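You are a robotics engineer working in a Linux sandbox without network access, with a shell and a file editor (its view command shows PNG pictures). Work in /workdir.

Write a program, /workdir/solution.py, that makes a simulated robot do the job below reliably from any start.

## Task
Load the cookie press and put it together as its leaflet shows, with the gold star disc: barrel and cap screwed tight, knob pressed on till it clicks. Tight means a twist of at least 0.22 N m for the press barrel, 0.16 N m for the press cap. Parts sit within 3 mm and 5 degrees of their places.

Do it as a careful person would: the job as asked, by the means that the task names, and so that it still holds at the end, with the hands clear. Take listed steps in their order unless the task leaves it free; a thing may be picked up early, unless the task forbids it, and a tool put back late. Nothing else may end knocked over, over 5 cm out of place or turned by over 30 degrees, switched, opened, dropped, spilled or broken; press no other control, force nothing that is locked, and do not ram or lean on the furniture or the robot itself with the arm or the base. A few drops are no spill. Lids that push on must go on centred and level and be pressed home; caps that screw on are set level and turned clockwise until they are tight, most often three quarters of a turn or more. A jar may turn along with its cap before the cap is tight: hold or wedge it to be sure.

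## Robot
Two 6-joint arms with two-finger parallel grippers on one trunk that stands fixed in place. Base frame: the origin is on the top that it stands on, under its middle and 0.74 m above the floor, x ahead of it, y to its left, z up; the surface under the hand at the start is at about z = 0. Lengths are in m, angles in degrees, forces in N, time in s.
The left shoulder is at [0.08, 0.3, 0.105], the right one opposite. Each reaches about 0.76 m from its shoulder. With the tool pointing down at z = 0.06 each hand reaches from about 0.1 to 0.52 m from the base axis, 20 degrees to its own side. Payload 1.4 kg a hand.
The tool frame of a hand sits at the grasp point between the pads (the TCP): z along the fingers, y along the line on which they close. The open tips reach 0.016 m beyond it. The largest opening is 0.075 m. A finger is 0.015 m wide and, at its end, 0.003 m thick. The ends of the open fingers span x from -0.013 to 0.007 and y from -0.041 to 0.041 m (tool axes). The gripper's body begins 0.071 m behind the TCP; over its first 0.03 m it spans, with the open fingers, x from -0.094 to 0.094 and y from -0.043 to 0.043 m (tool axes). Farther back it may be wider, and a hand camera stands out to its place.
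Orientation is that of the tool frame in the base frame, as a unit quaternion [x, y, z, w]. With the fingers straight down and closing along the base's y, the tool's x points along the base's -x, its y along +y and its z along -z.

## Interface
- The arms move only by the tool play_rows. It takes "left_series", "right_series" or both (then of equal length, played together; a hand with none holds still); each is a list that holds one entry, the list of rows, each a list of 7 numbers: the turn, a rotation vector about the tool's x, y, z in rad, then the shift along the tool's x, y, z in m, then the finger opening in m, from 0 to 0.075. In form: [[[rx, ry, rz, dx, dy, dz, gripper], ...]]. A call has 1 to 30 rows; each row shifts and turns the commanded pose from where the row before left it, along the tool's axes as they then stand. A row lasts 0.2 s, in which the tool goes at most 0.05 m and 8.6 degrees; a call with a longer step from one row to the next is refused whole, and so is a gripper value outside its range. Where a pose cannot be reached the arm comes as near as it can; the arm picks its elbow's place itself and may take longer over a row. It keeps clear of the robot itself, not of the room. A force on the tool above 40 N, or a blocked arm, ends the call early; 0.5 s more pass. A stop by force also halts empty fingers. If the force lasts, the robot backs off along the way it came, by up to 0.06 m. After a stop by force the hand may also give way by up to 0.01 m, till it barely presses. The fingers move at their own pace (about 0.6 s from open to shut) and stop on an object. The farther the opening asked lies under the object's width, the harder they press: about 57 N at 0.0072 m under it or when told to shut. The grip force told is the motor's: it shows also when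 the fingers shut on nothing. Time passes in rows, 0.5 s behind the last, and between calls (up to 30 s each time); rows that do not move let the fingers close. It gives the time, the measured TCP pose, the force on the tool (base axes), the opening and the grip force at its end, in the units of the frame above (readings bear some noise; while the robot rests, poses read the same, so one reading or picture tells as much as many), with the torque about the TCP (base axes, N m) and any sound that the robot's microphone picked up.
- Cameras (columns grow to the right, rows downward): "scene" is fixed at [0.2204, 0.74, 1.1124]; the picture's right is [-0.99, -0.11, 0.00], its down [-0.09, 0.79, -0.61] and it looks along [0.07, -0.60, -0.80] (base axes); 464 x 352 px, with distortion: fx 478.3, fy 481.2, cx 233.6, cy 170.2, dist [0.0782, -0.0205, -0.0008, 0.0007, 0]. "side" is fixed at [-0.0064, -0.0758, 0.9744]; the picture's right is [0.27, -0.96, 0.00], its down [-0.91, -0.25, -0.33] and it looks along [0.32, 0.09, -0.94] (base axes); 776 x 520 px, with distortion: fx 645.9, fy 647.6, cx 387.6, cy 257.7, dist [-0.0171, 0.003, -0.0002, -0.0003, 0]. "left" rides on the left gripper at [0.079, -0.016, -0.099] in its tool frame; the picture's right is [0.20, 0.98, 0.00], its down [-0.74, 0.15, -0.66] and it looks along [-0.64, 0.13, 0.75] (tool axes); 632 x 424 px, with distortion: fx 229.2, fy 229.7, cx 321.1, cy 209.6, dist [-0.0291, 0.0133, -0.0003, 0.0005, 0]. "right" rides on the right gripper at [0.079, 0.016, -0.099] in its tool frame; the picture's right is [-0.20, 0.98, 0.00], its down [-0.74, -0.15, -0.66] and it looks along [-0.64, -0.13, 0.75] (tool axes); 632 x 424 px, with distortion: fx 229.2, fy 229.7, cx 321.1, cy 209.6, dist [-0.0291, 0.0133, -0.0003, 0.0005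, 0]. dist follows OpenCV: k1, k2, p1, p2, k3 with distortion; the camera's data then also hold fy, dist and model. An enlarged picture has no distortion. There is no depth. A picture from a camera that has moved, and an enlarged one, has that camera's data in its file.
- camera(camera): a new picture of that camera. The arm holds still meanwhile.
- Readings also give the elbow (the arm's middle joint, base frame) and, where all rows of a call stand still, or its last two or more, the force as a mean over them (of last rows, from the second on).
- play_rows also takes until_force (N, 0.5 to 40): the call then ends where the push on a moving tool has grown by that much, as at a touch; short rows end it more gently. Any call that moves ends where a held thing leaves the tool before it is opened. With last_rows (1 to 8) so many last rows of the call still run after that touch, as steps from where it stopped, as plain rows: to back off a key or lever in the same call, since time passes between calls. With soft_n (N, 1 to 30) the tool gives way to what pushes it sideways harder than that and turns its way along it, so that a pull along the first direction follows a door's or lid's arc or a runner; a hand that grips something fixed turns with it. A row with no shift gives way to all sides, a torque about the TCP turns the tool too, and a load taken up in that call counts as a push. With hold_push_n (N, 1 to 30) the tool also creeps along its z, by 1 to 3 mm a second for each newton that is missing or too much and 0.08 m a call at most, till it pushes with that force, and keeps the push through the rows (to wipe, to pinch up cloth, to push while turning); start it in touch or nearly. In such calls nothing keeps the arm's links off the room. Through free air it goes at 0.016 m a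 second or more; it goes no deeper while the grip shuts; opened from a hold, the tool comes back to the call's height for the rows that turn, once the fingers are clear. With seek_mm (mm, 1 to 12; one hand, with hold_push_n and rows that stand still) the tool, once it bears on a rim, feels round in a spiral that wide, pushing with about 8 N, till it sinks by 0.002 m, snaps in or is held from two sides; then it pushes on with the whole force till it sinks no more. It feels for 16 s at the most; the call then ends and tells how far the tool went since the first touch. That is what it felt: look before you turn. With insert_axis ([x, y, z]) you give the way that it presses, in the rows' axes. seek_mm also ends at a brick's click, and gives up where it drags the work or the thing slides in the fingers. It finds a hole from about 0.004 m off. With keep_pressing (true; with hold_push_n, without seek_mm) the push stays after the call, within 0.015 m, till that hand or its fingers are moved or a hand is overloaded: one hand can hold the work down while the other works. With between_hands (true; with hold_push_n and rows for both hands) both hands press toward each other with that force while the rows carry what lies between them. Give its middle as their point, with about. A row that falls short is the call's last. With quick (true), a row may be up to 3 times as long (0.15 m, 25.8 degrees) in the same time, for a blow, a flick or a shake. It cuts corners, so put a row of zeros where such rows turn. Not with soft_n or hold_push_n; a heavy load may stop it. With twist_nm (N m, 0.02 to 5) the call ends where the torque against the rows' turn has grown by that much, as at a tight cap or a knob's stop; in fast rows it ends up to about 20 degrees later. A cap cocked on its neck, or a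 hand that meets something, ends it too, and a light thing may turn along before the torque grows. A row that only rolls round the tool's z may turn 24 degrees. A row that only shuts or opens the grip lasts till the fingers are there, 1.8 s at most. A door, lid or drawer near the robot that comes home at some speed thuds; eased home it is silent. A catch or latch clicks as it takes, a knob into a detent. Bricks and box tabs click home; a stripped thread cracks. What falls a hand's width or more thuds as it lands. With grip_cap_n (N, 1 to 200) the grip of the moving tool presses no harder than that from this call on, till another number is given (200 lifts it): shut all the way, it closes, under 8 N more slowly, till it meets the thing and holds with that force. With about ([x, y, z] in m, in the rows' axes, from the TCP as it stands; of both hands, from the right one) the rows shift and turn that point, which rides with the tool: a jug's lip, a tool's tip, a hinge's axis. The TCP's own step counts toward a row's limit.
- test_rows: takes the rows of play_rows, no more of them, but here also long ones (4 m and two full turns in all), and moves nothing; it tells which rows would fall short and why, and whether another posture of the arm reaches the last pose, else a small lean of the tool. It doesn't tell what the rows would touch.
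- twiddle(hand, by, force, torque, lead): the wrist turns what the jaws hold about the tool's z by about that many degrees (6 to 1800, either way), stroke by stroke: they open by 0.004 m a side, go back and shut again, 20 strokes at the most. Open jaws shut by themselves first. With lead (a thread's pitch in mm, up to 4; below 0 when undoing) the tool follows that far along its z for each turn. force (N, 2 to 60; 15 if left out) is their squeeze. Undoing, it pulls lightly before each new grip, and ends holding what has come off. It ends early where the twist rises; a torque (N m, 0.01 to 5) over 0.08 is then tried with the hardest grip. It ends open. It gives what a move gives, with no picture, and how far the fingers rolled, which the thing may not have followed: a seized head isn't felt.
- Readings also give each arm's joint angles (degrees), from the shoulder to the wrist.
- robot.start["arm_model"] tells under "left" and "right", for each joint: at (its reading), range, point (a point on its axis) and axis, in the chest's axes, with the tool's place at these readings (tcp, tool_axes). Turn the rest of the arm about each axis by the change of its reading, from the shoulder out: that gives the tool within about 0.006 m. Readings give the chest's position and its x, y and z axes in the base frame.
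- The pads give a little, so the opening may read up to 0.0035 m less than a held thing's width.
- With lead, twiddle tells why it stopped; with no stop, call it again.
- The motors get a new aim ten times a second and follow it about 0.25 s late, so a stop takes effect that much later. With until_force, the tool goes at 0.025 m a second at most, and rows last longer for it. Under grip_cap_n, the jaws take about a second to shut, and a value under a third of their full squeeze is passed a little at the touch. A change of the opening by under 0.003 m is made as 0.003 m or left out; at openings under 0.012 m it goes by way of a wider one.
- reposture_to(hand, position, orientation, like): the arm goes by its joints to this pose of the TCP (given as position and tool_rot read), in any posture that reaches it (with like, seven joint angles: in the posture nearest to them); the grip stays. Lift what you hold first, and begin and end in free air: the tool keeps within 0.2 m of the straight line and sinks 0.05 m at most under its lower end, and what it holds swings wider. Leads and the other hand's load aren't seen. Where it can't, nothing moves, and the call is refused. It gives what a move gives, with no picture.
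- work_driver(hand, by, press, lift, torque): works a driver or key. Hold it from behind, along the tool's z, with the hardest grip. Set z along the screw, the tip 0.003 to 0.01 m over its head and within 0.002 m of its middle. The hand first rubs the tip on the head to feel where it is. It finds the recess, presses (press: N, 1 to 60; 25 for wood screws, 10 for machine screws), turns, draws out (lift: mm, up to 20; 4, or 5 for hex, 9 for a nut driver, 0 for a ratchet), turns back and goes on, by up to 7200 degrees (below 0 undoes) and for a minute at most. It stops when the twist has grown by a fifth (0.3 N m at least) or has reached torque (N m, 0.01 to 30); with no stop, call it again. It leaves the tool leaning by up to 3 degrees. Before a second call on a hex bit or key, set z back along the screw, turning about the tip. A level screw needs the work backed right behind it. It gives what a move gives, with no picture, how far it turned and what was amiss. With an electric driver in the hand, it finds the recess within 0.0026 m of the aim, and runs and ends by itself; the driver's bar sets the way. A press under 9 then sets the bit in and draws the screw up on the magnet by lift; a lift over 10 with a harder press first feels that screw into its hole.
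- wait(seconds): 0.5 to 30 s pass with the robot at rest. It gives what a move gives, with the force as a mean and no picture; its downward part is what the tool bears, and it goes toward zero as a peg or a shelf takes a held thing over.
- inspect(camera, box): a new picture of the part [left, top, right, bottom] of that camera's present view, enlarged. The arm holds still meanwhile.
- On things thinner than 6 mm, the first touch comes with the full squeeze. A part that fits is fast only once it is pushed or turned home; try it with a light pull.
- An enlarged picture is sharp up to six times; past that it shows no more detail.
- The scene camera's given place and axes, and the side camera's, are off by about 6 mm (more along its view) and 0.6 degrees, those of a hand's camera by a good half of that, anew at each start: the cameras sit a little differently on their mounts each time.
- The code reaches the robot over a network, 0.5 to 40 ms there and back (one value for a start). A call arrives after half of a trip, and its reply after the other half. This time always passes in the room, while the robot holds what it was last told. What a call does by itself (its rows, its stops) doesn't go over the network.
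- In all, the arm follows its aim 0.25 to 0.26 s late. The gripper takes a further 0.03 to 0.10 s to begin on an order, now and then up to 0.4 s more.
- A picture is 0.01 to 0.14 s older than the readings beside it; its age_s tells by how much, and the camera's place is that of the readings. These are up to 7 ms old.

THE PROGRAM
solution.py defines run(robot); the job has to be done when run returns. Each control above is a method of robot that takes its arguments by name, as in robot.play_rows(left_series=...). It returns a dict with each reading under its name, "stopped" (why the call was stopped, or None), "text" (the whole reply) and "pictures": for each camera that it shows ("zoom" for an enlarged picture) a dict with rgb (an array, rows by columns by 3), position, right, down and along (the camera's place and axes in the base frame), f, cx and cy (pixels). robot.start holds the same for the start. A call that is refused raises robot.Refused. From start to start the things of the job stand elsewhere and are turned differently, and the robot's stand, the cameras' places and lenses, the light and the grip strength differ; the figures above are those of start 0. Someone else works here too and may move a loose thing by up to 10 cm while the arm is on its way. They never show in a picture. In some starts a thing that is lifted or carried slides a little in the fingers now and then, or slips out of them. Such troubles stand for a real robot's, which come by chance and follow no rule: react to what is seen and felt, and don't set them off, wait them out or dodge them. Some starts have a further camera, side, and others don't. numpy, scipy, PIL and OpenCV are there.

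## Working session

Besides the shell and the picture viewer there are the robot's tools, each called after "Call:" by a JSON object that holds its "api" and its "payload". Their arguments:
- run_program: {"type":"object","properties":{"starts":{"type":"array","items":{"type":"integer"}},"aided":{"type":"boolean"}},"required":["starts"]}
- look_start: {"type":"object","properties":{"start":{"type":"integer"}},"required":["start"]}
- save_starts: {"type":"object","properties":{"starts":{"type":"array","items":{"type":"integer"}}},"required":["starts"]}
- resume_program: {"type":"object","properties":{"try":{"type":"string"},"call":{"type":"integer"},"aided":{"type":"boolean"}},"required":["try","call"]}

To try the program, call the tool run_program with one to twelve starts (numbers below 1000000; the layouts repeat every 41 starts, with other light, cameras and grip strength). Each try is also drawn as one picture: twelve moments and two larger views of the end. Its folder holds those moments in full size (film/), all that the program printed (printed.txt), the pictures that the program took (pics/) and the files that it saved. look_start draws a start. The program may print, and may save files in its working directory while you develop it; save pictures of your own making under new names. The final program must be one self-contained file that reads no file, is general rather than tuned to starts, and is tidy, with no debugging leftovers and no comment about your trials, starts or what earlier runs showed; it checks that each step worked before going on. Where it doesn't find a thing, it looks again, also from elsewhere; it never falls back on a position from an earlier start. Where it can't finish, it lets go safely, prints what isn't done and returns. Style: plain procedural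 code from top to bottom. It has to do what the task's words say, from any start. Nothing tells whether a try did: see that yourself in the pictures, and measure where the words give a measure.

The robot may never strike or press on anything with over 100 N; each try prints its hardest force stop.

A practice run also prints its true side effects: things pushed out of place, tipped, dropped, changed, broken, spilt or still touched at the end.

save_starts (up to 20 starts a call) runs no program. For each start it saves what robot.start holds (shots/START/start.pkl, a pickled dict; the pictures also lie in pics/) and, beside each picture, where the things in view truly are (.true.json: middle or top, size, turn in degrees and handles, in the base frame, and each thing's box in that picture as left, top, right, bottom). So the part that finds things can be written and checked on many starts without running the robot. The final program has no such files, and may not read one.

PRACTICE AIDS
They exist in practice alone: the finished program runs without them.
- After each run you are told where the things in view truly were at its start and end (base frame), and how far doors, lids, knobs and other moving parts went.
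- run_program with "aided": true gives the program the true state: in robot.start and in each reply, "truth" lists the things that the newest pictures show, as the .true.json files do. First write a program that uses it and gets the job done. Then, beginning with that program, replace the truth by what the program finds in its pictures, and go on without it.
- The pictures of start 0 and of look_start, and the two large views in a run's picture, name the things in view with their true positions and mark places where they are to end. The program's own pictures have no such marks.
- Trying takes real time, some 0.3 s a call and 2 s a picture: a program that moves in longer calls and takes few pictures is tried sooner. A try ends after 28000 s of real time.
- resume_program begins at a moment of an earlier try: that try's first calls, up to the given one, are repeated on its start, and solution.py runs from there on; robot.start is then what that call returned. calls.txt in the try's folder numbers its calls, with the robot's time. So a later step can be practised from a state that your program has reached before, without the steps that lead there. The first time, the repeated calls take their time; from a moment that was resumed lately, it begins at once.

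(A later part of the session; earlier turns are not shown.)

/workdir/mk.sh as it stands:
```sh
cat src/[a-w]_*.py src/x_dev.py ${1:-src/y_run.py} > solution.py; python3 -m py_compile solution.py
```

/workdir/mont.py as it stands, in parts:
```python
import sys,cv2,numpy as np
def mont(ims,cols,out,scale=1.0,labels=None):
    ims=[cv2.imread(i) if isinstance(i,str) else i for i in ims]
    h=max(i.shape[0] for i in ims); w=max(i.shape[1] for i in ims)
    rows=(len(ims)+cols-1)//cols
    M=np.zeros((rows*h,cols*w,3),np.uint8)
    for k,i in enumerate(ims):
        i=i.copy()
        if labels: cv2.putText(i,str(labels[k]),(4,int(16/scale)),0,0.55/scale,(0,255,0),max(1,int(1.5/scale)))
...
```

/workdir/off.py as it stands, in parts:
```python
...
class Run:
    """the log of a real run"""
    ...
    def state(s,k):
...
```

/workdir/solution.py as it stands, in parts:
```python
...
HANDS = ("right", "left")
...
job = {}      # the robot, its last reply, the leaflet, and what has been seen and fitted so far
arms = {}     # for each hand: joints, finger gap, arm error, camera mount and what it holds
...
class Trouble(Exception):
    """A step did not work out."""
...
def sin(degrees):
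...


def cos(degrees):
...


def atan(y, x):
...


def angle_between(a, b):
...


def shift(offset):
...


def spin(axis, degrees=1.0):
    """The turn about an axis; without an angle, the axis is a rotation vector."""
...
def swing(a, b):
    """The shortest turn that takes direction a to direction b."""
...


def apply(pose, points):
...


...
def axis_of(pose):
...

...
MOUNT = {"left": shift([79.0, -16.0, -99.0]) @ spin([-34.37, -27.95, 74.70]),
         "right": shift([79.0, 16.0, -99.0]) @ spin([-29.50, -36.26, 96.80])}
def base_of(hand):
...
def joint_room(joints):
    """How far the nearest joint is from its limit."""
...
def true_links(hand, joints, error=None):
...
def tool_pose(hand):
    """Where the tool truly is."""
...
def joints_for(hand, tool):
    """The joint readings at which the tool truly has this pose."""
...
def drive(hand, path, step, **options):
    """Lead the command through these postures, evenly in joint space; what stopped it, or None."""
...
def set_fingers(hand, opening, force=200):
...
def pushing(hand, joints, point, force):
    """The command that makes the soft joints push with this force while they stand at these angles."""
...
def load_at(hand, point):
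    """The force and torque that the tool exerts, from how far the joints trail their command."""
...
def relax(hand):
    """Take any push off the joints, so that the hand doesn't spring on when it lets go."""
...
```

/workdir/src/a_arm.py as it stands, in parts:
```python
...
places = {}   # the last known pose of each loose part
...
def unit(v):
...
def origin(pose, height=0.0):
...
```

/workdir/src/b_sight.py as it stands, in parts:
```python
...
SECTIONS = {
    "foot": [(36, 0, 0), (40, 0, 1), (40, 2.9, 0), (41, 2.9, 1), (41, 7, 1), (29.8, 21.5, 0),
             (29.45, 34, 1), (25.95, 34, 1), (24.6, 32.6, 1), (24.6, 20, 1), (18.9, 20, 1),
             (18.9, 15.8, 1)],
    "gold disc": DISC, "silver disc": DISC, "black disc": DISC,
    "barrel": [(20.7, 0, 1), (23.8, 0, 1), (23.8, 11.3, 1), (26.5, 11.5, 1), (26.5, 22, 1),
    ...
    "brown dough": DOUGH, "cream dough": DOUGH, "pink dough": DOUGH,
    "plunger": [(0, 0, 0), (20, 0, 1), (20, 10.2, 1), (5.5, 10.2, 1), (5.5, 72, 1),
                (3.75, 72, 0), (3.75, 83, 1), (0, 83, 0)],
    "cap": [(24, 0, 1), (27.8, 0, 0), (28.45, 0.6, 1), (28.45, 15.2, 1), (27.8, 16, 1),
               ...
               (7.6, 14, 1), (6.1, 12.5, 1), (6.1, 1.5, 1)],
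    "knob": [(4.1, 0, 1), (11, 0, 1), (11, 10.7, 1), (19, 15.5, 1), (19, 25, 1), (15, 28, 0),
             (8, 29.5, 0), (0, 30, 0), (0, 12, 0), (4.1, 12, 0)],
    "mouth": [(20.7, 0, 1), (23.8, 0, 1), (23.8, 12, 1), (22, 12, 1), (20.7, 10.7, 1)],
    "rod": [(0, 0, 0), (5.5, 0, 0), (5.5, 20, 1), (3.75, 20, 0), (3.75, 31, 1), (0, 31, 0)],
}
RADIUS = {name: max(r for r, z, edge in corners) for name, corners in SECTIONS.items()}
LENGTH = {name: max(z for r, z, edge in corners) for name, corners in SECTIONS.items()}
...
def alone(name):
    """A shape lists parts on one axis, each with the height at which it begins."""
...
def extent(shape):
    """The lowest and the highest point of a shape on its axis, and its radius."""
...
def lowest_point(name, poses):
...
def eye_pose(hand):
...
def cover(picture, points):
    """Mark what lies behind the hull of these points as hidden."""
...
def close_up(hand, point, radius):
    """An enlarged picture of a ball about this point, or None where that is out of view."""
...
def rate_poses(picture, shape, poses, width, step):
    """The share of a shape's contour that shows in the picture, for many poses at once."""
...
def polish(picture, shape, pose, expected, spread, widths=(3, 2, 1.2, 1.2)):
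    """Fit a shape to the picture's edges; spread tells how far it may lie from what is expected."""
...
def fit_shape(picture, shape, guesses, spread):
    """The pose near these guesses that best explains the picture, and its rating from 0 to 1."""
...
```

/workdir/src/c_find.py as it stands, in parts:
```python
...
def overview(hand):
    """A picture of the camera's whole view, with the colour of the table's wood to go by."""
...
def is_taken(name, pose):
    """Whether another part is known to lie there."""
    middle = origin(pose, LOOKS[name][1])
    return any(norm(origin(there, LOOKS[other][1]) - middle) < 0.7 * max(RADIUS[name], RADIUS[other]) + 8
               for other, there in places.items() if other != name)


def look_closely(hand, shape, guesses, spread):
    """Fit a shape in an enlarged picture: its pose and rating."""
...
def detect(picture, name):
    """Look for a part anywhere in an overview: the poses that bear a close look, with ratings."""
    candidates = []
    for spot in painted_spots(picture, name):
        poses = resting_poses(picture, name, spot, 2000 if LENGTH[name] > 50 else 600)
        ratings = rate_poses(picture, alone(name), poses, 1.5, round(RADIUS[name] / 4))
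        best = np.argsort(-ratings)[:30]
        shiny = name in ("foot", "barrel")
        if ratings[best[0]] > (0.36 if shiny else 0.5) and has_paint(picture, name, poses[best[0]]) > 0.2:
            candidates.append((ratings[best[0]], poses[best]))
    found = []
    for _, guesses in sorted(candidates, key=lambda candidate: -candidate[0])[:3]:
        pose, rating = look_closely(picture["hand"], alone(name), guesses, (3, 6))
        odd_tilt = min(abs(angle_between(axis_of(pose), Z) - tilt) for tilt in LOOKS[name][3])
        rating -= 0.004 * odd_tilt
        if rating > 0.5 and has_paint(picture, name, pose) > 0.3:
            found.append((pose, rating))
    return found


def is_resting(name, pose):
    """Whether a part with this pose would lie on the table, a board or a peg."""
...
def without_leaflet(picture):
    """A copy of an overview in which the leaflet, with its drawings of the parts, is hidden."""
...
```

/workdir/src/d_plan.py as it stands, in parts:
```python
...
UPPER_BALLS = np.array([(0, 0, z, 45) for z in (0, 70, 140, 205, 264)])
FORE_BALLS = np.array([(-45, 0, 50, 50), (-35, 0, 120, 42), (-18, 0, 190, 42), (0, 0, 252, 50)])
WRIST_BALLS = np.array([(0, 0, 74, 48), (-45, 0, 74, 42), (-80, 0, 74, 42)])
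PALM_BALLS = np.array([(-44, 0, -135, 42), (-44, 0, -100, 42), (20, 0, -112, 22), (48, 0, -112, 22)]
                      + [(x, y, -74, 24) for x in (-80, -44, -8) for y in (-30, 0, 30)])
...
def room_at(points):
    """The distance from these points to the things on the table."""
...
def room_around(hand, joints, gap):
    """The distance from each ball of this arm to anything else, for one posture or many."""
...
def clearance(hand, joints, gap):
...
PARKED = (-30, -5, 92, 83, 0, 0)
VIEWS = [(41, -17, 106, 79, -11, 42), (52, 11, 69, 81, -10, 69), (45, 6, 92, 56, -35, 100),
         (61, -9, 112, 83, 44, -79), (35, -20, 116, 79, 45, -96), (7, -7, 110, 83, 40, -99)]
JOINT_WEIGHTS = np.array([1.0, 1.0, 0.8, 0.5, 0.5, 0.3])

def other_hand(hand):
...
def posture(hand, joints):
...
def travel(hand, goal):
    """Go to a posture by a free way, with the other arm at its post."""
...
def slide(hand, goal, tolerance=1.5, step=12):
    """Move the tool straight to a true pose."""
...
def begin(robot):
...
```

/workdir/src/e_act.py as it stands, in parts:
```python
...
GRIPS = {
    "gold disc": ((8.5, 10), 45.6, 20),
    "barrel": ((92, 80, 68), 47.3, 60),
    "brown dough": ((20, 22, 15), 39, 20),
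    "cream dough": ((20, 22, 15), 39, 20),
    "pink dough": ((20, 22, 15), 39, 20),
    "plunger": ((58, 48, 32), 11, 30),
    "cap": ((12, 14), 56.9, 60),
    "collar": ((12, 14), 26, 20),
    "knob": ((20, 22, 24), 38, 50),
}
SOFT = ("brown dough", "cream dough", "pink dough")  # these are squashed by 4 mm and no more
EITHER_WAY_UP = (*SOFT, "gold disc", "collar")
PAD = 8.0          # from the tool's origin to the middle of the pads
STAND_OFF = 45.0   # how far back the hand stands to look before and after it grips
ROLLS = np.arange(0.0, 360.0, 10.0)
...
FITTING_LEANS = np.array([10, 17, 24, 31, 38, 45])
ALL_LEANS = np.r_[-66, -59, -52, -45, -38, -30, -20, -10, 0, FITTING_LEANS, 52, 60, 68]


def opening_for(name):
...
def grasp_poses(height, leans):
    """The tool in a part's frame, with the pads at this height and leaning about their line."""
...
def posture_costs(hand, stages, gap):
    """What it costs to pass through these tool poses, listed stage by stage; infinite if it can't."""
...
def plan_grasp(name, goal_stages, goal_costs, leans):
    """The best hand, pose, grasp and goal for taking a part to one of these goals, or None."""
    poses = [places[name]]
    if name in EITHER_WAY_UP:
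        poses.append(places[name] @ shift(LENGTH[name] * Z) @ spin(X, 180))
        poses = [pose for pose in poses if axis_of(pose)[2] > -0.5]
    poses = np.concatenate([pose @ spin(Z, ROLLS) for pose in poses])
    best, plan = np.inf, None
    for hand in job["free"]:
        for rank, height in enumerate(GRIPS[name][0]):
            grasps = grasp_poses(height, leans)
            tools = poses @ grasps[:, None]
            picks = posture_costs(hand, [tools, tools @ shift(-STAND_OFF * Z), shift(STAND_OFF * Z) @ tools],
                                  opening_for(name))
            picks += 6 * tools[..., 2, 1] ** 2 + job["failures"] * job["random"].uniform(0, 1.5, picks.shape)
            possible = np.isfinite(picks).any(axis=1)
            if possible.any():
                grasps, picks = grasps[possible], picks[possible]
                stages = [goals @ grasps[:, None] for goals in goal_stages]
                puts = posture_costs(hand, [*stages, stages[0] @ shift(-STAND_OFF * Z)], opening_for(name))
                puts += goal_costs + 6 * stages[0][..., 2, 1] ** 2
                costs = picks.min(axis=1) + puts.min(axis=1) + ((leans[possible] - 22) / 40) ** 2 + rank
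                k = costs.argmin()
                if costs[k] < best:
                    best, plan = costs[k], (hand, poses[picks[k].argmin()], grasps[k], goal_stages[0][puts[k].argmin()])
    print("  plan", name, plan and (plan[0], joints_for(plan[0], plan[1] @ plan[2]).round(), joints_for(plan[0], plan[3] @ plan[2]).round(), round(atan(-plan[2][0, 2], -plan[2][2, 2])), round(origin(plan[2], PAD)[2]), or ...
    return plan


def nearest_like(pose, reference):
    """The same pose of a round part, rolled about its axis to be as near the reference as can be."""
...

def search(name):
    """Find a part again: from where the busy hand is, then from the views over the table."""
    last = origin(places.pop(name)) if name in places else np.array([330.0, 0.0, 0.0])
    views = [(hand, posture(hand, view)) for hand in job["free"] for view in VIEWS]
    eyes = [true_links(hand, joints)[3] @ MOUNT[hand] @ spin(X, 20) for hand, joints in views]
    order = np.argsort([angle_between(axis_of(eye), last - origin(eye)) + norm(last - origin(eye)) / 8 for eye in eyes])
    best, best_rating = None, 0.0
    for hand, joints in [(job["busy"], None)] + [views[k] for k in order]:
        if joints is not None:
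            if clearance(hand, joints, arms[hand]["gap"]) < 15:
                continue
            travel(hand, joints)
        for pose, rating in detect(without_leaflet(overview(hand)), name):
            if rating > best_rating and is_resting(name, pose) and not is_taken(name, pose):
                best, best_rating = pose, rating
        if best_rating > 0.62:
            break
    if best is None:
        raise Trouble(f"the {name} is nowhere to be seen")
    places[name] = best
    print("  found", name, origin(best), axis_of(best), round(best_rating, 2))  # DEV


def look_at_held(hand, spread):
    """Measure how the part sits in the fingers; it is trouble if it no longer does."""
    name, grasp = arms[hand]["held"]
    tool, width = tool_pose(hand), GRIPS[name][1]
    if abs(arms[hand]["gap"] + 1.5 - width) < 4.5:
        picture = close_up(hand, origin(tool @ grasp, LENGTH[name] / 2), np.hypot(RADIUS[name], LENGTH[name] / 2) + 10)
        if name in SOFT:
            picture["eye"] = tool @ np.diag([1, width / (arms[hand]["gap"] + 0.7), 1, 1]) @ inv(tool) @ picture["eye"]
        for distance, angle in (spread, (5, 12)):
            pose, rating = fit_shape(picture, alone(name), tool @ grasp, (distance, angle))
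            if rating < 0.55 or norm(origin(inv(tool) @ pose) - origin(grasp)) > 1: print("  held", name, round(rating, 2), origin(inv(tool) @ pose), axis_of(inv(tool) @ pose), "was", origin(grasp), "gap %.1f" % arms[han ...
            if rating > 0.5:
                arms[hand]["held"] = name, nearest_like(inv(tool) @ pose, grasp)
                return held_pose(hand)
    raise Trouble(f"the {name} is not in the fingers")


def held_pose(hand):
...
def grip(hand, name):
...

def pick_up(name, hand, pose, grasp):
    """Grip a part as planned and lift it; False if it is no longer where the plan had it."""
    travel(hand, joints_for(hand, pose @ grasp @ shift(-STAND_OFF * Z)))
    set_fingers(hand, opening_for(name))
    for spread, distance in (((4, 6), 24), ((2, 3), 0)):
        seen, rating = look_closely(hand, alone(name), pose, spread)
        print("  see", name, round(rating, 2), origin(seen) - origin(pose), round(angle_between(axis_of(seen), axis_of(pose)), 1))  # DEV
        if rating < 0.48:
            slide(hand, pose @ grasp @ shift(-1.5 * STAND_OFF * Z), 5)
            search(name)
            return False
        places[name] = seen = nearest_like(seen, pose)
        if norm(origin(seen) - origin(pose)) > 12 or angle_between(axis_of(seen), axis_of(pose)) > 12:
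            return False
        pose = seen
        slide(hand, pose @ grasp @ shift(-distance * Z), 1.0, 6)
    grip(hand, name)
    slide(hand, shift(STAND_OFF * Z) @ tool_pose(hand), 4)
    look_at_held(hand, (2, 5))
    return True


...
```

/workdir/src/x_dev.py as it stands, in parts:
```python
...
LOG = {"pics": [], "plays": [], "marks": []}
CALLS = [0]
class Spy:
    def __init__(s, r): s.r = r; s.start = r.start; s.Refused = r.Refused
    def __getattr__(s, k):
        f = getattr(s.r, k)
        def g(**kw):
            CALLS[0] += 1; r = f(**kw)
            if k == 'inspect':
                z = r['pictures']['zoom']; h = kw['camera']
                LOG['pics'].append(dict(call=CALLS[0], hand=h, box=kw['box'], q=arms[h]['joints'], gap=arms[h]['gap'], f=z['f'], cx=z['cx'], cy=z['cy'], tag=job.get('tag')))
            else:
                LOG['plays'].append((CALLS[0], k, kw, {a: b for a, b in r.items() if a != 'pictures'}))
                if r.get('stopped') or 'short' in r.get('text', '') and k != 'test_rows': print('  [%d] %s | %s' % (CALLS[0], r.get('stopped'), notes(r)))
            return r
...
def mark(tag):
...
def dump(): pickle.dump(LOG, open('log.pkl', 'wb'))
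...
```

View /workdir/my/m.png

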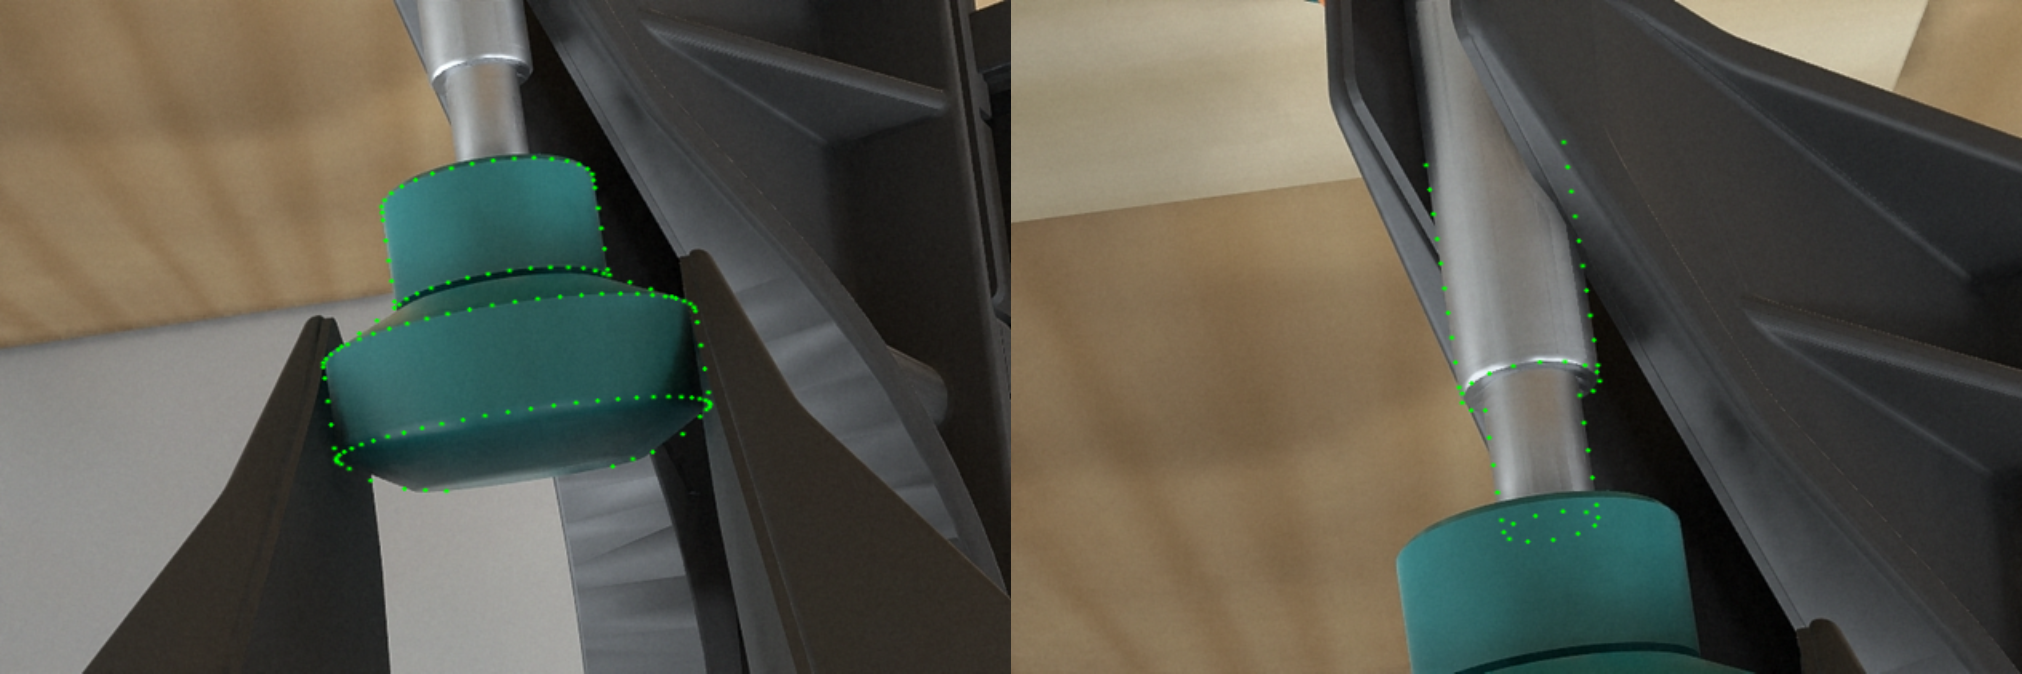

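```bash
cd /workdir && cat > t22.py <<'EOF'
from off import *
def fits(run,tag,idx,test,h,ref=(("cap",119),("collar",135))):
    R=Run(run); R.state([i for i,m in enumerate(R.marks) if m[1]==tag][0]); out=[]
    for i in idx:
        pic=R.pic(i); p,r=fit_shape(pic,ref,places['foot'],(3,0.7))
        if r<0.5: continue
        q,r2=fit_shape(pic,((test,h),),p,(4,0.3)); ray=origin(p,h+15)-origin(pic['eye']); d=origin(q,h+15)-origin(p,h+15)
        u=unit(ray); k=(d[:2]@u[:2])/(u[:2]@u[:2])
        out.append((r,r2,100*k/norm(ray),(d-k*u)[2],np.cross(unit(u[:2]).tolist()+[0],d)[2]))
    return np.array(out)
R=Run('028_start0'); idx=[i for i,l in enumerate(R.pics) if l['tag']=='collar' and l['call']>945][1::2]
print(fits('028_start0','knob over',[i for i,l in enumerate(R.pics) if l['call']>945],'rod',148))
print(fits('028_start0','collar over',[i for i,l in enumerate(R.pics) if 900<l['call']<923],'rod',148,(("cap",119),)))
print(fits('031_start0','held up',[0,1],'rod',148))
print(fits('029_start0','knob pressed',[0,1],'knob',164))
EOF
python3 t22.py
```

```text
[[ 0.64  0.74  2.76 -1.12 -0.76]
 [ 0.64  0.72  2.45 -1.09 -0.71]
 [ 0.66  0.74  2.59 -1.04 -0.74]
 [ 0.62  0.63  2.43 -1.   -0.7 ]
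 [ 0.64  0.43  1.39 -2.36 -0.31]]
[[ 0.71  0.75  2.17 -0.06 -0.1 ]
 [ 0.7   0.78  1.05 -0.23 -0.05]
 [ 0.71  0.79  0.93 -0.22 -0.05]
 [ 0.7   0.64 -0.14 -0.34 -0.01]]
[[ 0.59  0.71  0.86 -0.38  1.04]]
[[ 0.73  0.68  1.07  0.31 -0.55]
 [ 0.53  0.69  0.43  0.3  -0.5 ]]
```

```bash
cd /workdir && python3 - <<'EOF'
s=open('src/b_sight.py').read()
s=s.replace('''(5.5, 10.2, 1), (5.5, 72, 1),
                (3.75, 72, 0), (3.75, 83, 1), (0, 83, 0)],''','''(5.42, 10.2, 1), (5.42, 72, 1),
                (3.7, 72, 0), (3.7, 83, 1), (0, 83, 0)],''')
s=s.replace('''[(4.1, 0, 1), (11, 0, 1), (11, 10.7, 1), (19, 15.5, 1), (19, 25, 1), (15, 28, 0),
             (8, 29.5, 0), (0, 30, 0), (0, 12, 0), (4.1, 12, 0)],''','''[(4.1, 0, 1), (10.92, 0, 1), (10.92, 10.6, 1), (18.87, 15.4, 1), (18.87, 24.8, 1),
             (14.5, 28, 0), (8, 29.4, 0), (0, 30, 0), (0, 12, 0), (4.1, 12, 0)],''')
s=s.replace('(5.5, 0, 0), (5.5, 20, 1), (3.75, 20, 0), (3.75, 31, 1)','(5.42, 0, 0), (5.42, 20, 1), (3.7, 20, 0), (3.7, 31, 1)')
open('src/b_sight.py','w').write(s)

s=open('src/c_find.py').read()
s=s.replace('''               for other, there in places.items() if other != name)''','''               for other, there in places.items() if other != name and other not in job["stack"])''')
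s=s.replace('''    candidates = []
    for spot in painted_spots''','''    shape = alone(name) + (("barrel", 24),) * (name == "foot" and "barrel" in job["stack"])
    candidates = []
    for spot in painted_spots''').replace("ratings = rate_poses(picture, alone(name), poses, 1.5,","ratings = rate_poses(picture, shape, poses, 1.5,").replace('look_closely(picture["hand"], alone(name), guesses, (3, 6))','look_closely(picture["hand"], shape, guesses, (3, 6))')
open('src/c_find.py','w').write(s)

s=open('src/e_act.py').read()
s=s.replace('''    "cap": ((12, 14), 56.9, 60),''','''    "cap": ((12, 14, 4), 56.9, 60),''').replace('''"knob": ((20, 22, 24), 38, 50),''','''"knob": ((20, 22, 24, 17), 38, 50),''')
s=s.replace('''52, 60, 68]
''','''52, 60, 68]
UPSIDE_DOWN_LEANS = np.array([-150, -142, -135, -128, -120, 120, 128, 135, 142, 150])
''')
s=s.replace("((leans[possible] - 22) / 40) ** 2","((leans[possible].clip(-70, 70) - 22) / 40) ** 2")
a=s.index('def search('); b=s.index('def look_at_held(')
s=s[:a]+'''def search(name):
    """Find a part again: from where the busy hand is, then from the views over the table."""
    last = origin(places.pop(name)) if name in places else origin(tool_pose(job["busy"])) * [1, 1, 0]
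    views = [(hand, posture(hand, view)) for hand in job["free"] for view in VIEWS + FURTHER_VIEWS]
    eyes = [true_links(hand, joints)[3] @ MOUNT[hand] @ spin(X, 20) for hand, joints in views]
    order = np.argsort([angle_between(axis_of(eye), last - origin(eye)) + norm(last - origin(eye)) / 8
                        for eye in eyes])
    best, best_rating = None, 0.0
    for hand, joints in [(job["busy"], None)] + [views[k] for k in order]:
        if joints is not None:
            if clearance(hand, joints, arms[hand]["gap"]) < 15:
                continue
            travel(hand, joints)
        for pose, rating in detect(without_leaflet(overview(hand)), name):
            if rating > best_rating and is_resting(name, pose) and not is_taken(name, pose):
                best, best_rating = pose, rating
        if best_rating > 0.62:
            break
    if best is None:
        raise Trouble(f"the {name} is nowhere to be seen")
    places[name] = best
    print("  found", name, origin(best), axis_of(best), round(best_rating, 2))  # DEV


'''+s[b:]
a=s.index('def pick_up('); 
s=s[:a]+'''def take(name, hand, pose, grasp):
    """Grip a part as planned; False if it is no longer where the plan had it."""
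    travel(hand, joints_for(hand, pose @ grasp @ shift(-STAND_OFF * Z)))
    set_fingers(hand, opening_for(name))
    for spread, distance in (((4, 6), 24), ((2, 3), 0)):
        seen, rating = look_closely(hand, alone(name), pose, spread)
        print("  see", name, round(rating, 2), origin(seen) - origin(pose), round(angle_between(axis_of(seen), axis_of(pose)), 1))  # DEV
        if rating < 0.48:
            draw_back(hand, 25)
            search(name)
            return False
        places[name] = seen = nearest_like(seen, pose)
        if norm(origin(seen) - origin(pose)) > 12 or angle_between(axis_of(seen), axis_of(pose)) > 12:
            return False
        pose = seen
        slide(hand, pose @ grasp @ shift(-distance * Z), 1.0 + distance / 24, 6)
    grip(hand, name)
    return True


def lift(hand):
    slide(hand, shift(STAND_OFF * Z) @ tool_pose(hand), 5)
    look_at_held(hand, (2, 5))


def draw_back(hand, distance=STAND_OFF):
    slide(hand, tool_pose(hand) @ shift(-distance * Z), 5)


def release(hand):
    name = arms[hand]["held"][0]
    relax(hand)
    places[name], arms[hand]["held"] = held_pose(hand), None
    set_fingers(hand, GRIPS[name][1] + 3, GRIPS[name][2])
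    set_fingers(hand, opening_for(name))


def lower(hand, start, depth):
    """Go gently straight down from a pose, by this much or till it bears; how far it got."""
    depths = np.linspace(0, depth, int(depth / 2) + 2)[1:]
    for first in range(0, len(depths), 3):
        some = depths[first:first + 3]
        stopped = drive(hand, joints_for(hand, shift(-some[:, None] * Z) @ start), 3)
        if stopped:
            raise Trouble(f"the {hand} hand was stopped on its way down: {stopped}")
        reached = origin(start)[2] - origin(tool_pose(hand))[2]
        if some[-1] - reached > 6:
            break
    print("  lower %.1f" % depth, origin(tool_pose(hand)) - origin(start), load_at(hand, origin(start)))  # DEV
    return reached


def free_spots(name, near):
    """A few places on the bare table that have room about them, and what it costs to use them."""
    spots = np.array([(x, y, 5.0) for x in range(160, 480, 20) for y in range(-420, 440, 20)])
    room = room_at(spots) - RADIUS[name]
    hands = ("right",) if name == "knob" else HANDS
    reach = np.min([abs(norm(spots - base_of(hand), axis=1) - 320) for hand in hands], axis=0)
    costs = 6 * np.exp(-room / 25) + (reach / 120) ** 2 + norm(spots - near, axis=1) / 300
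    costs += 6 * np.exp(-(norm(spots - origin(places["foot"]), axis=1) / 110) ** 2)
    costs[(room < 12) | (spots[:, 0] < 260) & (abs(abs(spots[:, 1]) - 300) < 120)] = np.inf
    chosen = []
    for k in np.argsort(costs):
        if all(norm(spots[k] - spots[other]) > 70 for other in chosen) and len(chosen) < 7:
            chosen.append(k)
    return spots[chosen] * [1, 1, 0], costs[chosen]


def is_upside_down(name, pose):
    return axis_of(pose)[2] < -0.5 and name not in EITHER_WAY_UP


def table_goals(name, pose):
    """Poses on the table for a part, upright or, as a step toward that, on its side; their costs."""
    spots, costs = free_spots(name, origin(pose))
    turns = [spin(Z, ROLLS)]
    if is_upside_down(name, pose):
        turns = [spin(Z, ROLLS[::2]) @ spin(Y, tilt) for tilt in (-82, 82, -94, 94)]
    turns = np.concatenate(turns) @ shift(-LENGTH[name] / 2 * Z)
    turns = shift(-lowest_point(name, turns)[:, None] * Z) @ turns
    goals = shift(spots)[:, None] @ turns
    return goals.reshape(-1, 4, 4), (costs[:, None] - 10 * axis_of(turns)[:, 2]).ravel()


def carry(hand, stages, costs):
    """Bring the held part to the first stage of the best of these goals; the index of that goal."""
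    name, grasp = arms[hand]["held"]
    tools = [poses @ inv(grasp) for poses in stages]
    arms[hand]["held"] = None
    costs = costs + posture_costs(hand, [*tools, tools[1] @ shift(-STAND_OFF * Z)], opening_for(name))
    arms[hand]["held"] = name, grasp
    best = np.argmin(costs + 6 * tools[1][:, 2, 1] ** 2)
    if np.isinf(costs[best]):
        raise Trouble(f"the {hand} hand has no way to set the {name} down")
    travel(hand, joints_for(hand, tools[0][best]))
    return best


def put_down(hand):
    """Set the held part down on a free spot of the table, and see where it has come to rest."""
    name = arms[hand]["held"][0]
    goals, costs = table_goals(name, held_pose(hand))
    goal = goals[carry(hand, [shift(STAND_OFF * Z) @ goals, shift(2 * Z) @ goals], costs)]
    look_at_held(hand, (2, 4))
    start = shift(6 * Z) @ goal @ inv(arms[hand]["held"][1])
    slide(hand, start, 2, 8)
    lower(hand, start, 12)
    release(hand)
    draw_back(hand)
    places[name], rating = look_closely(hand, alone(name), places[name], (4, 8))
    print("  stood", name, round(rating, 2), origin(places[name]), axis_of(places[name]))  # DEV
    if rating < 0.55:
        search(name)


def stand_up(name):
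    """Move a part to a free spot, turning it upright or as near to that as one grasp allows."""
    goals, costs = table_goals(name, places[name])
    leans = UPSIDE_DOWN_LEANS if is_upside_down(name, places[name]) else ALL_LEANS
    plan = plan_grasp(name, [shift(2 * Z) @ goals, shift(STAND_OFF * Z) @ goals], costs, leans)
    if plan is None:
        raise Trouble(f"no hand can take the {name}")
    if take(name, *plan):
        lift(plan[0])
        put_down(plan[0])
'''
s=s.replace('''    """The best hand, pose, grasp and goal for taking a part to one of these goals, or None."""''','''    """The best hand, pose and grasp for taking a part to one of these goals, or None."""''')
s=s.replace('''best, plan = costs[k], (hand, poses[picks[k].argmin()], grasps[k], goal_stages[0][puts[k].argmin()])''','''best, plan = costs[k], (hand, poses[picks[k].argmin()], grasps[k])''')
a=s.index('    print("  plan"'); b=s.index('\n',a)
s=s[:a]+'''    print("  plan", name, plan and (plan[0], joints_for(plan[0], plan[1] @ plan[2]).round().tolist(), round(atan(plan[2][0, 2], -plan[2][2, 2])), round(origin(plan[2], PAD)[2])), round(best, 1))  # DEV'''+s[b:]
open('src/e_act.py','w').write(s)
s=open('src/d_plan.py').read()
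s=s.replace('''JOINT_WEIGHTS =''','''FURTHER_VIEWS = []
JOINT_WEIGHTS =''',1)
open('src/d_plan.py','w').write(s)
EOF
cat > src/f_build.py <<'EOF'


# ---------------------------------------------------------------- building the press

LIFT = 19.0  # the plunger is held this far off the dough while the knob is pressed on
FOOT, BARREL, MOUTH = ("foot", 0), ("barrel", 24), ("mouth", 117)
CAP, COLLAR, ROD = ("cap", 119), ("collar", 135), ("rod", 148)
# The leaflet's steps: the height of each part's seat, the height at which it first meets the
# press, the pieces of the press that it is aimed by, and those that its height is checked against.
STEPS = {
    "gold disc": (20, 34, (FOOT,), (FOOT,)),
    "barrel": (24, 34, (FOOT,), (FOOT,)),
    "brown dough": (24, 129, (MOUTH,), (MOUTH,)),
    "cream dough": (48, 129, (MOUTH,), (MOUTH,)),
    "pink dough": (72, 129, (MOUTH,), (MOUTH,)),
    "plunger": (96, 129, (MOUTH,), (MOUTH,)),
    "cap": (119, 179, (MOUTH, ROD), (BARREL,)),
    "collar": (135, 179, (CAP, ROD), (CAP,)),
    "knob": (168, 179 + LIFT, (CAP, COLLAR, ("rod", 148 + LIFT)), (CAP, COLLAR)),
}
DROPPED_IN = ("gold disc", *SOFT)        # the fingers can't follow these into the bore
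TWISTS = {"barrel": 0.22, "cap": 0.16}   # N m
THREAD = 6.0                             # a screwed part first rests this far above its seat


def set_press(pose):
    for name, height in job["stack"].items():
        places[name] = shift(origin(pose) + height * Z)


def look_at_press(hand, shape, spread):
    """Measure the pose of the press from some pieces of it; a rod among them has the last word."""
    low, high, radius = extent(shape)
    size = np.hypot(radius, (high - low) / 2) + 2 * spread + 4
    picture = close_up(hand, origin(places["foot"], (low + high) / 2), size)
    if picture is None:
        raise Trouble("the press is out of view")
    if arms[hand]["held"]:
        rings = [(r * cos(turn), r * sin(turn), z)
                 for r, z, edge in SECTIONS[arms[hand]["held"][0]] for turn in range(0, 360, 20)]
        cover(picture, apply(held_pose(hand), np.array(rings)))
    press, rating = fit_shape(picture, shape, places["foot"], (spread, 0.7))
    print("  press", shape[0][0], round(rating, 2), origin(press), np.degrees(axis_of(press)[:2]))  # DEV
    if rating < 0.38:
        raise Trouble("the press is not where it was")
    set_press(shift(origin(press, high) - high * Z))
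    if shape[-1][0] == "rod":
        expected = press
        for spread, widths in (((2.0, 0.3), (12, 8, 5)), ((0.8, 0.3), (3, 2))):
            press = polish(picture, shape[-1:], press, expected, spread, widths)[0]
    return press


def aim(hand, name, level, tolerance, spread, beyond=0.0):
    """Bring the held part over the axis of the press, or so far beyond it as the camera sees it."""
    shape = STEPS[name][2]
    top = extent(shape)[1]
    for _ in range(6):
        held = look_at_held(hand, (1, 1.5))
        press = look_at_press(hand, shape, spread)
        axis = unit(axis_of(press) + Z)
        away = unit((origin(held) - origin(eye_pose(hand))) * [1, 1, 0])
        target = origin(press, top) + (level - top) * axis + beyond * away
        error, tilt = target - origin(held), angle_between(axis_of(held), axis)
        print("  aim", level, error, round(tilt, 2))  # DEV
        goal = shift(target) @ swing(axis_of(held), axis) @ shift(-origin(held)) @ tool_pose(hand)
        if norm(error[:2]) < tolerance and abs(error[2]) < 2 * tolerance and tilt < tolerance:
            break
        slide(hand, goal, 0.8 * tolerance)
        spread = 1.5
    return goal


def stages_for(name):
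    """The poses that a part passes through over the press, for each way round that it may be."""
    seat, mouth = STEPS[name][:2]
    lowest = mouth + 3 if name in DROPPED_IN else seat + (LIFT if name == "knob" else 2)
    goals = shift(origin(places["foot"], lowest)) @ spin(Z, ROLLS)
    turned = [goals @ spin(Z, -80)] if name in TWISTS else []
    return [shift((mouth + 22 - lowest) * Z) @ goals, goals, *turned]


def plan_fitting(name):
    """A grasp with which a part can go straight onto the press, or None."""
    if name not in places:
        search(name)
    upward = axis_of(places[name])[2]
    if (abs(upward) if name in EITHER_WAY_UP else upward) < 0.75:
        return None
    hovers, goals, *turned = stages_for(name)
    return plan_grasp(name, [goals, hovers, *turned], 0, FITTING_LEANS)


def take_for_fitting(name):
    """Grip a part so that it can be fitted, standing it up first if need be; the hand."""
    for _ in range(7):
        plan = plan_fitting(name)
        if plan is None:
            stand_up(name)
        elif take(name, *plan):
            return plan[0]
    raise Trouble(f"the {name} could not be picked up")


def finger_reach(hand):
    """The height, on the held part's axis, of the lowest corner of the fingers."""
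    tips = np.array([(x, 0, 16) for x in (-7, 7)])
    return apply(inv(arms[hand]["held"][1]), tips)[:, 2].min()


def set_on(name):
    """Fetch a part and lower it into or onto the press; the hand, which still holds it."""
    seat, mouth, shape, gauge = STEPS[name]
    hand = take_for_fitting(name)
    lift(hand)
    carry(hand, stages_for(name)[:2], 0)
    aim(hand, name, mouth + 14, 2.0, 4)
    for beyond in (0.0, 0.0, -1.3, 1.3, -2.6, 2.6):
        level = mouth + 3 + max(-finger_reach(hand), 0)
        start = aim(hand, name, level, 1.2 if name in DROPPED_IN else 0.9, 1.5, beyond)
        if name in DROPPED_IN:
            way, further = level - mouth - 1.5 + finger_reach(hand), 0
        else:
            way, further = level - seat - THREAD * (name in TWISTS) - LIFT * (name == "knob"), 4
        is_in = lower(hand, start, way + further) > way - 5
        if name == "barrel":
            held = look_at_held(hand, (1, 1.5))
            is_in = origin(inv(look_at_press(hand, shape, 1.5)) @ held)[2] < mouth - 2
        if is_in:
            return hand
        slide(hand, shift(3 * Z) @ start, 3)
    raise Trouble(f"the {name} won't go in")


def height_over_seat(hand, name):
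    """How far a part stands above its seat on the press; infinite if it isn't seen there."""
    seat, mouth, shape, gauge = STEPS[name]
    press = look_at_press(hand, gauge, 3)
    pose, rating = look_closely(hand, alone(name), press @ shift((seat + 1) * Z), (2.5, 3))
    eye, middle = apply(inv(press), np.array([origin(eye_pose(hand)), origin(pose, LENGTH[name] / 2)]))
    ray = middle - eye
    on_axis = eye - ray * (eye[:2] @ ray[:2]) / (ray[:2] @ ray[:2])
    tilt = angle_between(axis_of(pose), axis_of(press))
    print("  height", name, round(rating, 2), on_axis - (LENGTH[name] / 2 + seat) * Z, middle - (LENGTH[name] / 2 + seat) * Z, round(tilt, 1))  # DEV
    if rating < 0.36 or tilt > 6 or norm(on_axis[:2]) > 3:
        return np.inf
    return (on_axis[2] + middle[2] - LENGTH[name]) / 2 - seat


def is_seated(hand, name):
    """Whether a part that has left the fingers is in its place; else note if it lies askew on top."""
    seat, mouth = STEPS[name][:2]
    places.pop(name, None)
    if -3.5 < height_over_seat(hand, name) < 3.5 + THREAD * (name in TWISTS):
        job["stack"][name] = seat
        set_press(places["foot"])
        return True
    top = min(mouth, 179)
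    guesses = places["foot"] @ shift(np.linspace(max(seat, top - 40), top, 5)[:, None] * Z)
    pose, rating = look_closely(hand, alone(name), guesses, (6, 15))
    print("  askew", name, round(rating, 2), origin(pose), axis_of(pose))  # DEV
    if rating > 0.58:
        places[name] = pose
    return False


def fit_loose(name):
    hand = set_on(name)
    release(hand)
    draw_back(hand)
    if not is_seated(hand, name):
        raise Trouble(f"the {name} is not in its seat")


# ---------------------------------------------------------------- screwing

def arc(hand, tool, centre, way, push):
    """Commands that carry the tool round an upright axis, pushing down, as far as there is room."""
    turns = spin(Z, way * np.arange(0.0, 131, 5))
    path = joints_for(hand, shift(centre) @ turns @ shift(-centre) @ tool)
    path = path[np.cumprod(joint_room(path) > 3) > 0]
    if len(path) == 0:
        raise Trouble(f"the {hand} arm has no room to turn")
    body = len(UPPER_BALLS) + len(FORE_BALLS) + len(WRIST_BALLS) + len(PALM_BALLS) + 1
    room = room_around(hand, path, 75)[:, :body].min(axis=1)
    commands = np.array([pushing(hand, joints, centre, -push * Z) for joints in path])
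    usable = (joint_room(commands) > 1) & (room > min(room[0] - 1, 0))
    return commands[:max(np.cumprod(usable).sum(), 1)]


def turn_stroke(hand, push, enough):
    """Turn the held part clockwise till the arm's reach ends, the twist is enough or the foot
    starts to wander; the twist reached. The push keeps the foot from turning along."""
    centre = origin(tool_pose(hand), PAD)
    path = arc(hand, tool_pose(hand), centre, -1, push)
    twists = [0.0]
    while len(path):
        count = 4 if twists[-1] < 0.12 else 2
        stopped = drive(hand, path[:count], 6)
        if stopped:
            raise Trouble(f"the turn was stopped: {stopped}")
        path, pads = path[count:], origin(tool_pose(hand), PAD)
        twists.append((job["reply"][hand + "_wrist_torque"][2] - load_at(hand, pads)[5] - 0.05) / 2)
        if min(twists[-2:]) > enough or twists[-1] > enough + 0.15 or norm((pads - centre)[:2]) > 9:
            break
    print("  stroke", push, len(path), np.array(twists[1:]), pads - centre)  # DEV
    return max(min(twists[-2:]), twists[-1] - 0.15)


def regrip(hand, name, grasp):
    """Swing the open hand back round a part on the press and grip it anew."""
    top = origin(places[name], LENGTH[name])
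    upright = nearest_like(shift(top - LENGTH[name] * Z), tool_pose(hand) @ inv(grasp))
    back = arc(hand, upright @ grasp, top, 1, 0)
    drive(hand, back[:max(len(back) - 1, 1)], 10)
    pose, rating = look_closely(hand, alone(name), upright, (2, 2))
    print("  regrip", round(rating, 2), origin(pose))  # DEV
    if rating < 0.45:
        raise Trouble(f"the {name} is not where it was let go")
    bottom = origin(pose, LENGTH[name]) - LENGTH[name] * Z
    set_press(shift([*bottom[:2], origin(places["foot"])[2]]))
    places[name] = nearest_like(shift(bottom), tool_pose(hand) @ inv(grasp))
    slide(hand, places[name] @ grasp, 1)
    grip(hand, name)
    relax(hand)


def fit_screwed(name):
    """Set a part on, unless it is on already, and turn it stroke by stroke till it is tight."""
    hand = take_for_fitting(name) if name in job["stack"] else set_on(name)
    job["stack"][name] = STEPS[name][0]
    grasp, push, enough = inv(arms[hand]["held"][1]), 18, TWISTS[name] + 0.14
    for stroke in range(14):
        twist = turn_stroke(hand, push, enough)
        release(hand)
        set_fingers(hand, 75)
        if twist > TWISTS[name] - 0.05 or stroke > 5:
            set_press(shift([*origin(places[name], LENGTH[name])[:2], origin(places["foot"])[2]]))
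            if height_over_seat(hand, name) < 2:
                if twist > enough or push >= 26 and twist > TWISTS[name] + 0.04:
                    draw_back(hand)
                    return
                push = min(push + 4, 30)
        regrip(hand, name, grasp)
    raise Trouble(f"the {name} does not get tight")
EOF
cat > src/g_knob.py <<'EOF'


# ---------------------------------------------------------------- the knob

PINCH_HEIGHT, PIN_HEIGHT = 158.5, 178.0


def best_approach(hand, height, leans, rises):
    """The easiest pose, in the frame of the press, to take hold of its axis at this height."""
    grasps = (spin(Z, ROLLS) @ grasp_poses(height, np.array(leans))[:, None]).reshape(-1, 4, 4)
    tools = places["foot"] @ grasps
    stages = [shift(rise * Z) @ tools @ shift(-back * Z) for rise in rises for back in (0, STAND_OFF)]
    costs = posture_costs(hand, stages, 36) + job["failures"] * job["random"].uniform(0, 1, len(tools))
    if np.isinf(costs.min()):
        raise Trouble(f"the {hand} hand can't get at the plunger's rod")
    return grasps[costs.argmin()]


def close_in(hand, grasp, shape, width, force):
    """Bring the fingers to a pose in the frame of the press, looking on the way, and shut them."""
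    for distance in (22, 0):
        look_at_press(hand, shape, 3)
        slide(hand, places["foot"] @ grasp @ shift(-distance * Z), 1.0, 6)
    set_fingers(hand, 0, force)
    if not -4 < arms[hand]["gap"] - width < 4:
        raise Trouble(f"the plunger is not in the {hand} hand's fingers")


def hold_plunger_up(pinch):
    """The right hand lifts the plunger by its pin, and the left pinches the rod above the collar."""
    pin = best_approach("right", PIN_HEIGHT, (24, 31, 38, 45, 52), (0, LIFT))
    arms["left"]["post"] = joints_for("left", places["foot"] @ pinch @ shift(-STAND_OFF * Z))
    travel("left", arms["left"]["post"])
    set_fingers("left", 36)
    travel("right", joints_for("right", places["foot"] @ pin @ shift(-STAND_OFF * Z)))
    set_fingers("right", 30)
    close_in("right", pin, (CAP, COLLAR, ROD), 7.5, 30)
    slide("right", shift(LIFT * Z) @ tool_pose("right"), 1.0, 5)
    close_in("left", pinch, (CAP,), 10.8, 200)
    relax("left")
    arms["left"]["post"], job["free"] = arms["left"]["joints"], ("right",)
    job["stack"]["plunger"] += LIFT
    set_press(places["foot"])
    relax("right")
    set_fingers("right", 30)
    draw_back("right")


def let_go_of_rod():
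    relax("left")
    set_fingers("left", 36)
    arms["left"]["post"], job["free"] = posture("left", PARKED), HANDS
    job["stack"]["plunger"] = STEPS["plunger"][0]
    draw_back("left")


def press_home(hand):
    """Push the held knob down, harder and harder, till it is heard to click."""
    joints, point = arms[hand]["joints"], origin(held_pose(hand))
    for force in range(4, 40, 3):
        stopped = drive(hand, [pushing(hand, joints, point, -force * Z)], 3)
        if any(sound in str(job["reply"].get("heard")) for sound in ("snap", "click")):
            print("  click at", force, load_at(hand, point))  # DEV
            relax(hand)
            return
        if stopped:
            break
    raise Trouble("the knob did not click")


def fit_knob(name):
    """Pressing the knob on would crush the dough, so the left hand takes the push off the plunger."""
    for _ in range(6):
        pinch = best_approach("left", PINCH_HEIGHT, (82, 90), (0,))
        if name not in places:
            search(name)
        arms["left"]["post"], job["free"] = joints_for("left", places["foot"] @ pinch), ("right",)
        is_ready = origin(places[name])[2] < 100 and plan_fitting(name) is not None
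        if is_ready:
            break
        arms["left"]["post"], job["free"] = posture("left", PARKED), HANDS
        stand_up(name)
    else:
        raise Trouble("the right hand can't get at the knob")
    hold_plunger_up(pinch)
    press_home(set_on(name))
    job["stack"][name] = STEPS[name][0]
    let_go_of_rod()
    lower("right", tool_pose("right"), LIFT)
    release("right")
    draw_back("right")
    if not abs(height_over_seat("right", name)) < 3.5:
        print("the knob clicked, but is not seen at its height")
EOF
cat > src/h_run.py <<'EOF'


# ---------------------------------------------------------------- the job

def attempt(step, *arguments):
    """Run a step; whether it went without trouble."""
    try:
        step(*arguments)
    except (Trouble, job["robot"].Refused) as trouble:
        print("trouble:", trouble)
        return False
    return True


def get_clear(hand, name):
    """Open the fingers and draw back or, with the part still in them, lift it off the press."""
    relax(hand)
    if arms[hand]["held"] and name not in job["stack"] and attempt(look_at_held, hand, (3, 8)):
        bottom = origin(held_pose(hand))
        if is_at_press(hand) and bottom[2] < STEPS[name][1] + 15:
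            slide(hand, shift((STEPS[name][1] + 22 - bottom[2]) * Z) @ tool_pose(hand), 5)
        return
    arms[hand]["held"] = None
    set_fingers(hand, max(opening_for(name), arms[hand]["opening"]))
    if clearance(hand, arms[hand]["joints"], arms[hand]["gap"]) < 20:
        draw_back(hand)


def is_at_press(hand):
    return "foot" in places and norm((origin(tool_pose(hand)) - origin(places["foot"]))[:2]) < 90


def check_press(hand):
    """Make sure of where the press stands, and look for it if it has been moved."""
    shape = (CAP,) if "cap" in job["stack"] else (MOUTH,) if "barrel" in job["stack"] else (FOOT,)
    if "foot" not in places or is_at_press(hand) and not attempt(look_at_press, hand, shape, 5):
        search("foot")
    set_press(places["foot"])


def recover(name):
    """After trouble, get back to empty hands and see what has become of the press and the part."""
    hand = job["busy"]
    attempt(get_clear, hand, name)
    if job["free"] != HANDS:
        attempt(let_go_of_rod)
    was_at_press = is_at_press(hand)
    check_press(hand)
    if arms[hand]["held"]:
        put_down(hand)
    elif was_at_press and is_at_press(hand) and name not in places and is_seated(hand, name) and name == "knob":
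        del job["stack"][name]


def fit(name):
    """Do one step of the leaflet, trying again after trouble; whether it is done."""
    step = fit_knob if name == "knob" else fit_screwed if name in TWISTS else fit_loose
    for job["failures"] in range(6):
        if not any(arms[hand]["held"] for hand in HANDS) and "foot" in places and attempt(step, name):
            return True
        attempt(recover, name)
        if name in job["stack"] and name not in TWISTS:
            return True
    return False


def park():
    hand = job["busy"]
    if arms[hand]["held"]:
        relax(hand)
        slide(hand, shift((8 - lowest_point(arms[hand]["held"][0], held_pose(hand))) * Z) @ tool_pose(hand), 5)
        release(hand)
    for hand in (hand, other_hand(hand)):
        job["busy"] = hand
        travel(hand, posture(hand, PARKED))
        arms[hand]["post"] = posture(hand, PARKED)


def run(robot):
    begin(robot)
    to_do = list(STEPS)
    if attempt(survey):
        attempt(check_press, job["busy"])
        mark("surveyed")  # DEV
        while to_do and fit(to_do[0]):
            mark(to_do[0])  # DEV
            to_do.pop(0)
    attempt(park)
    print("not done: " + ", ".join(to_do) if to_do else "the cookie press is loaded and put together")
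EOF
python3 - <<'EOF'
s=open('/workdir/src/x_dev.py').read()
s=s.replace('''CALLS = [0]
''','''CALLS = [0]
import builtins
DEVLOG = open('dev.txt', 'w')
def print(*a):
    builtins.print(*a, file=DEVLOG, flush=True)
    if not str(a[0]).startswith((' ', '==')): builtins.print('[%d]' % CALLS[0], *a)
''')
s=s.replace("if r.get('stopped') or 'short' in r.get('text', '') and k != 'test_rows'","if r.get('stopped') or r.get('heard') or 'short' in r.get('text', '') and k != 'test_rows'")
open('/workdir/src/x_dev.py','w').write(s)
EOF
cat > src/y_run.py <<'EOF'
real_run = run
def run(robot):
    try: real_run(Spy(robot))
    except Exception: print(traceback.format_exc()[-700:])
    mark('end'); dump()
EOF
sh mk.sh; python3 -m pyflakes solution.py 2>/dev/null | head
```

```text
(no output)
```

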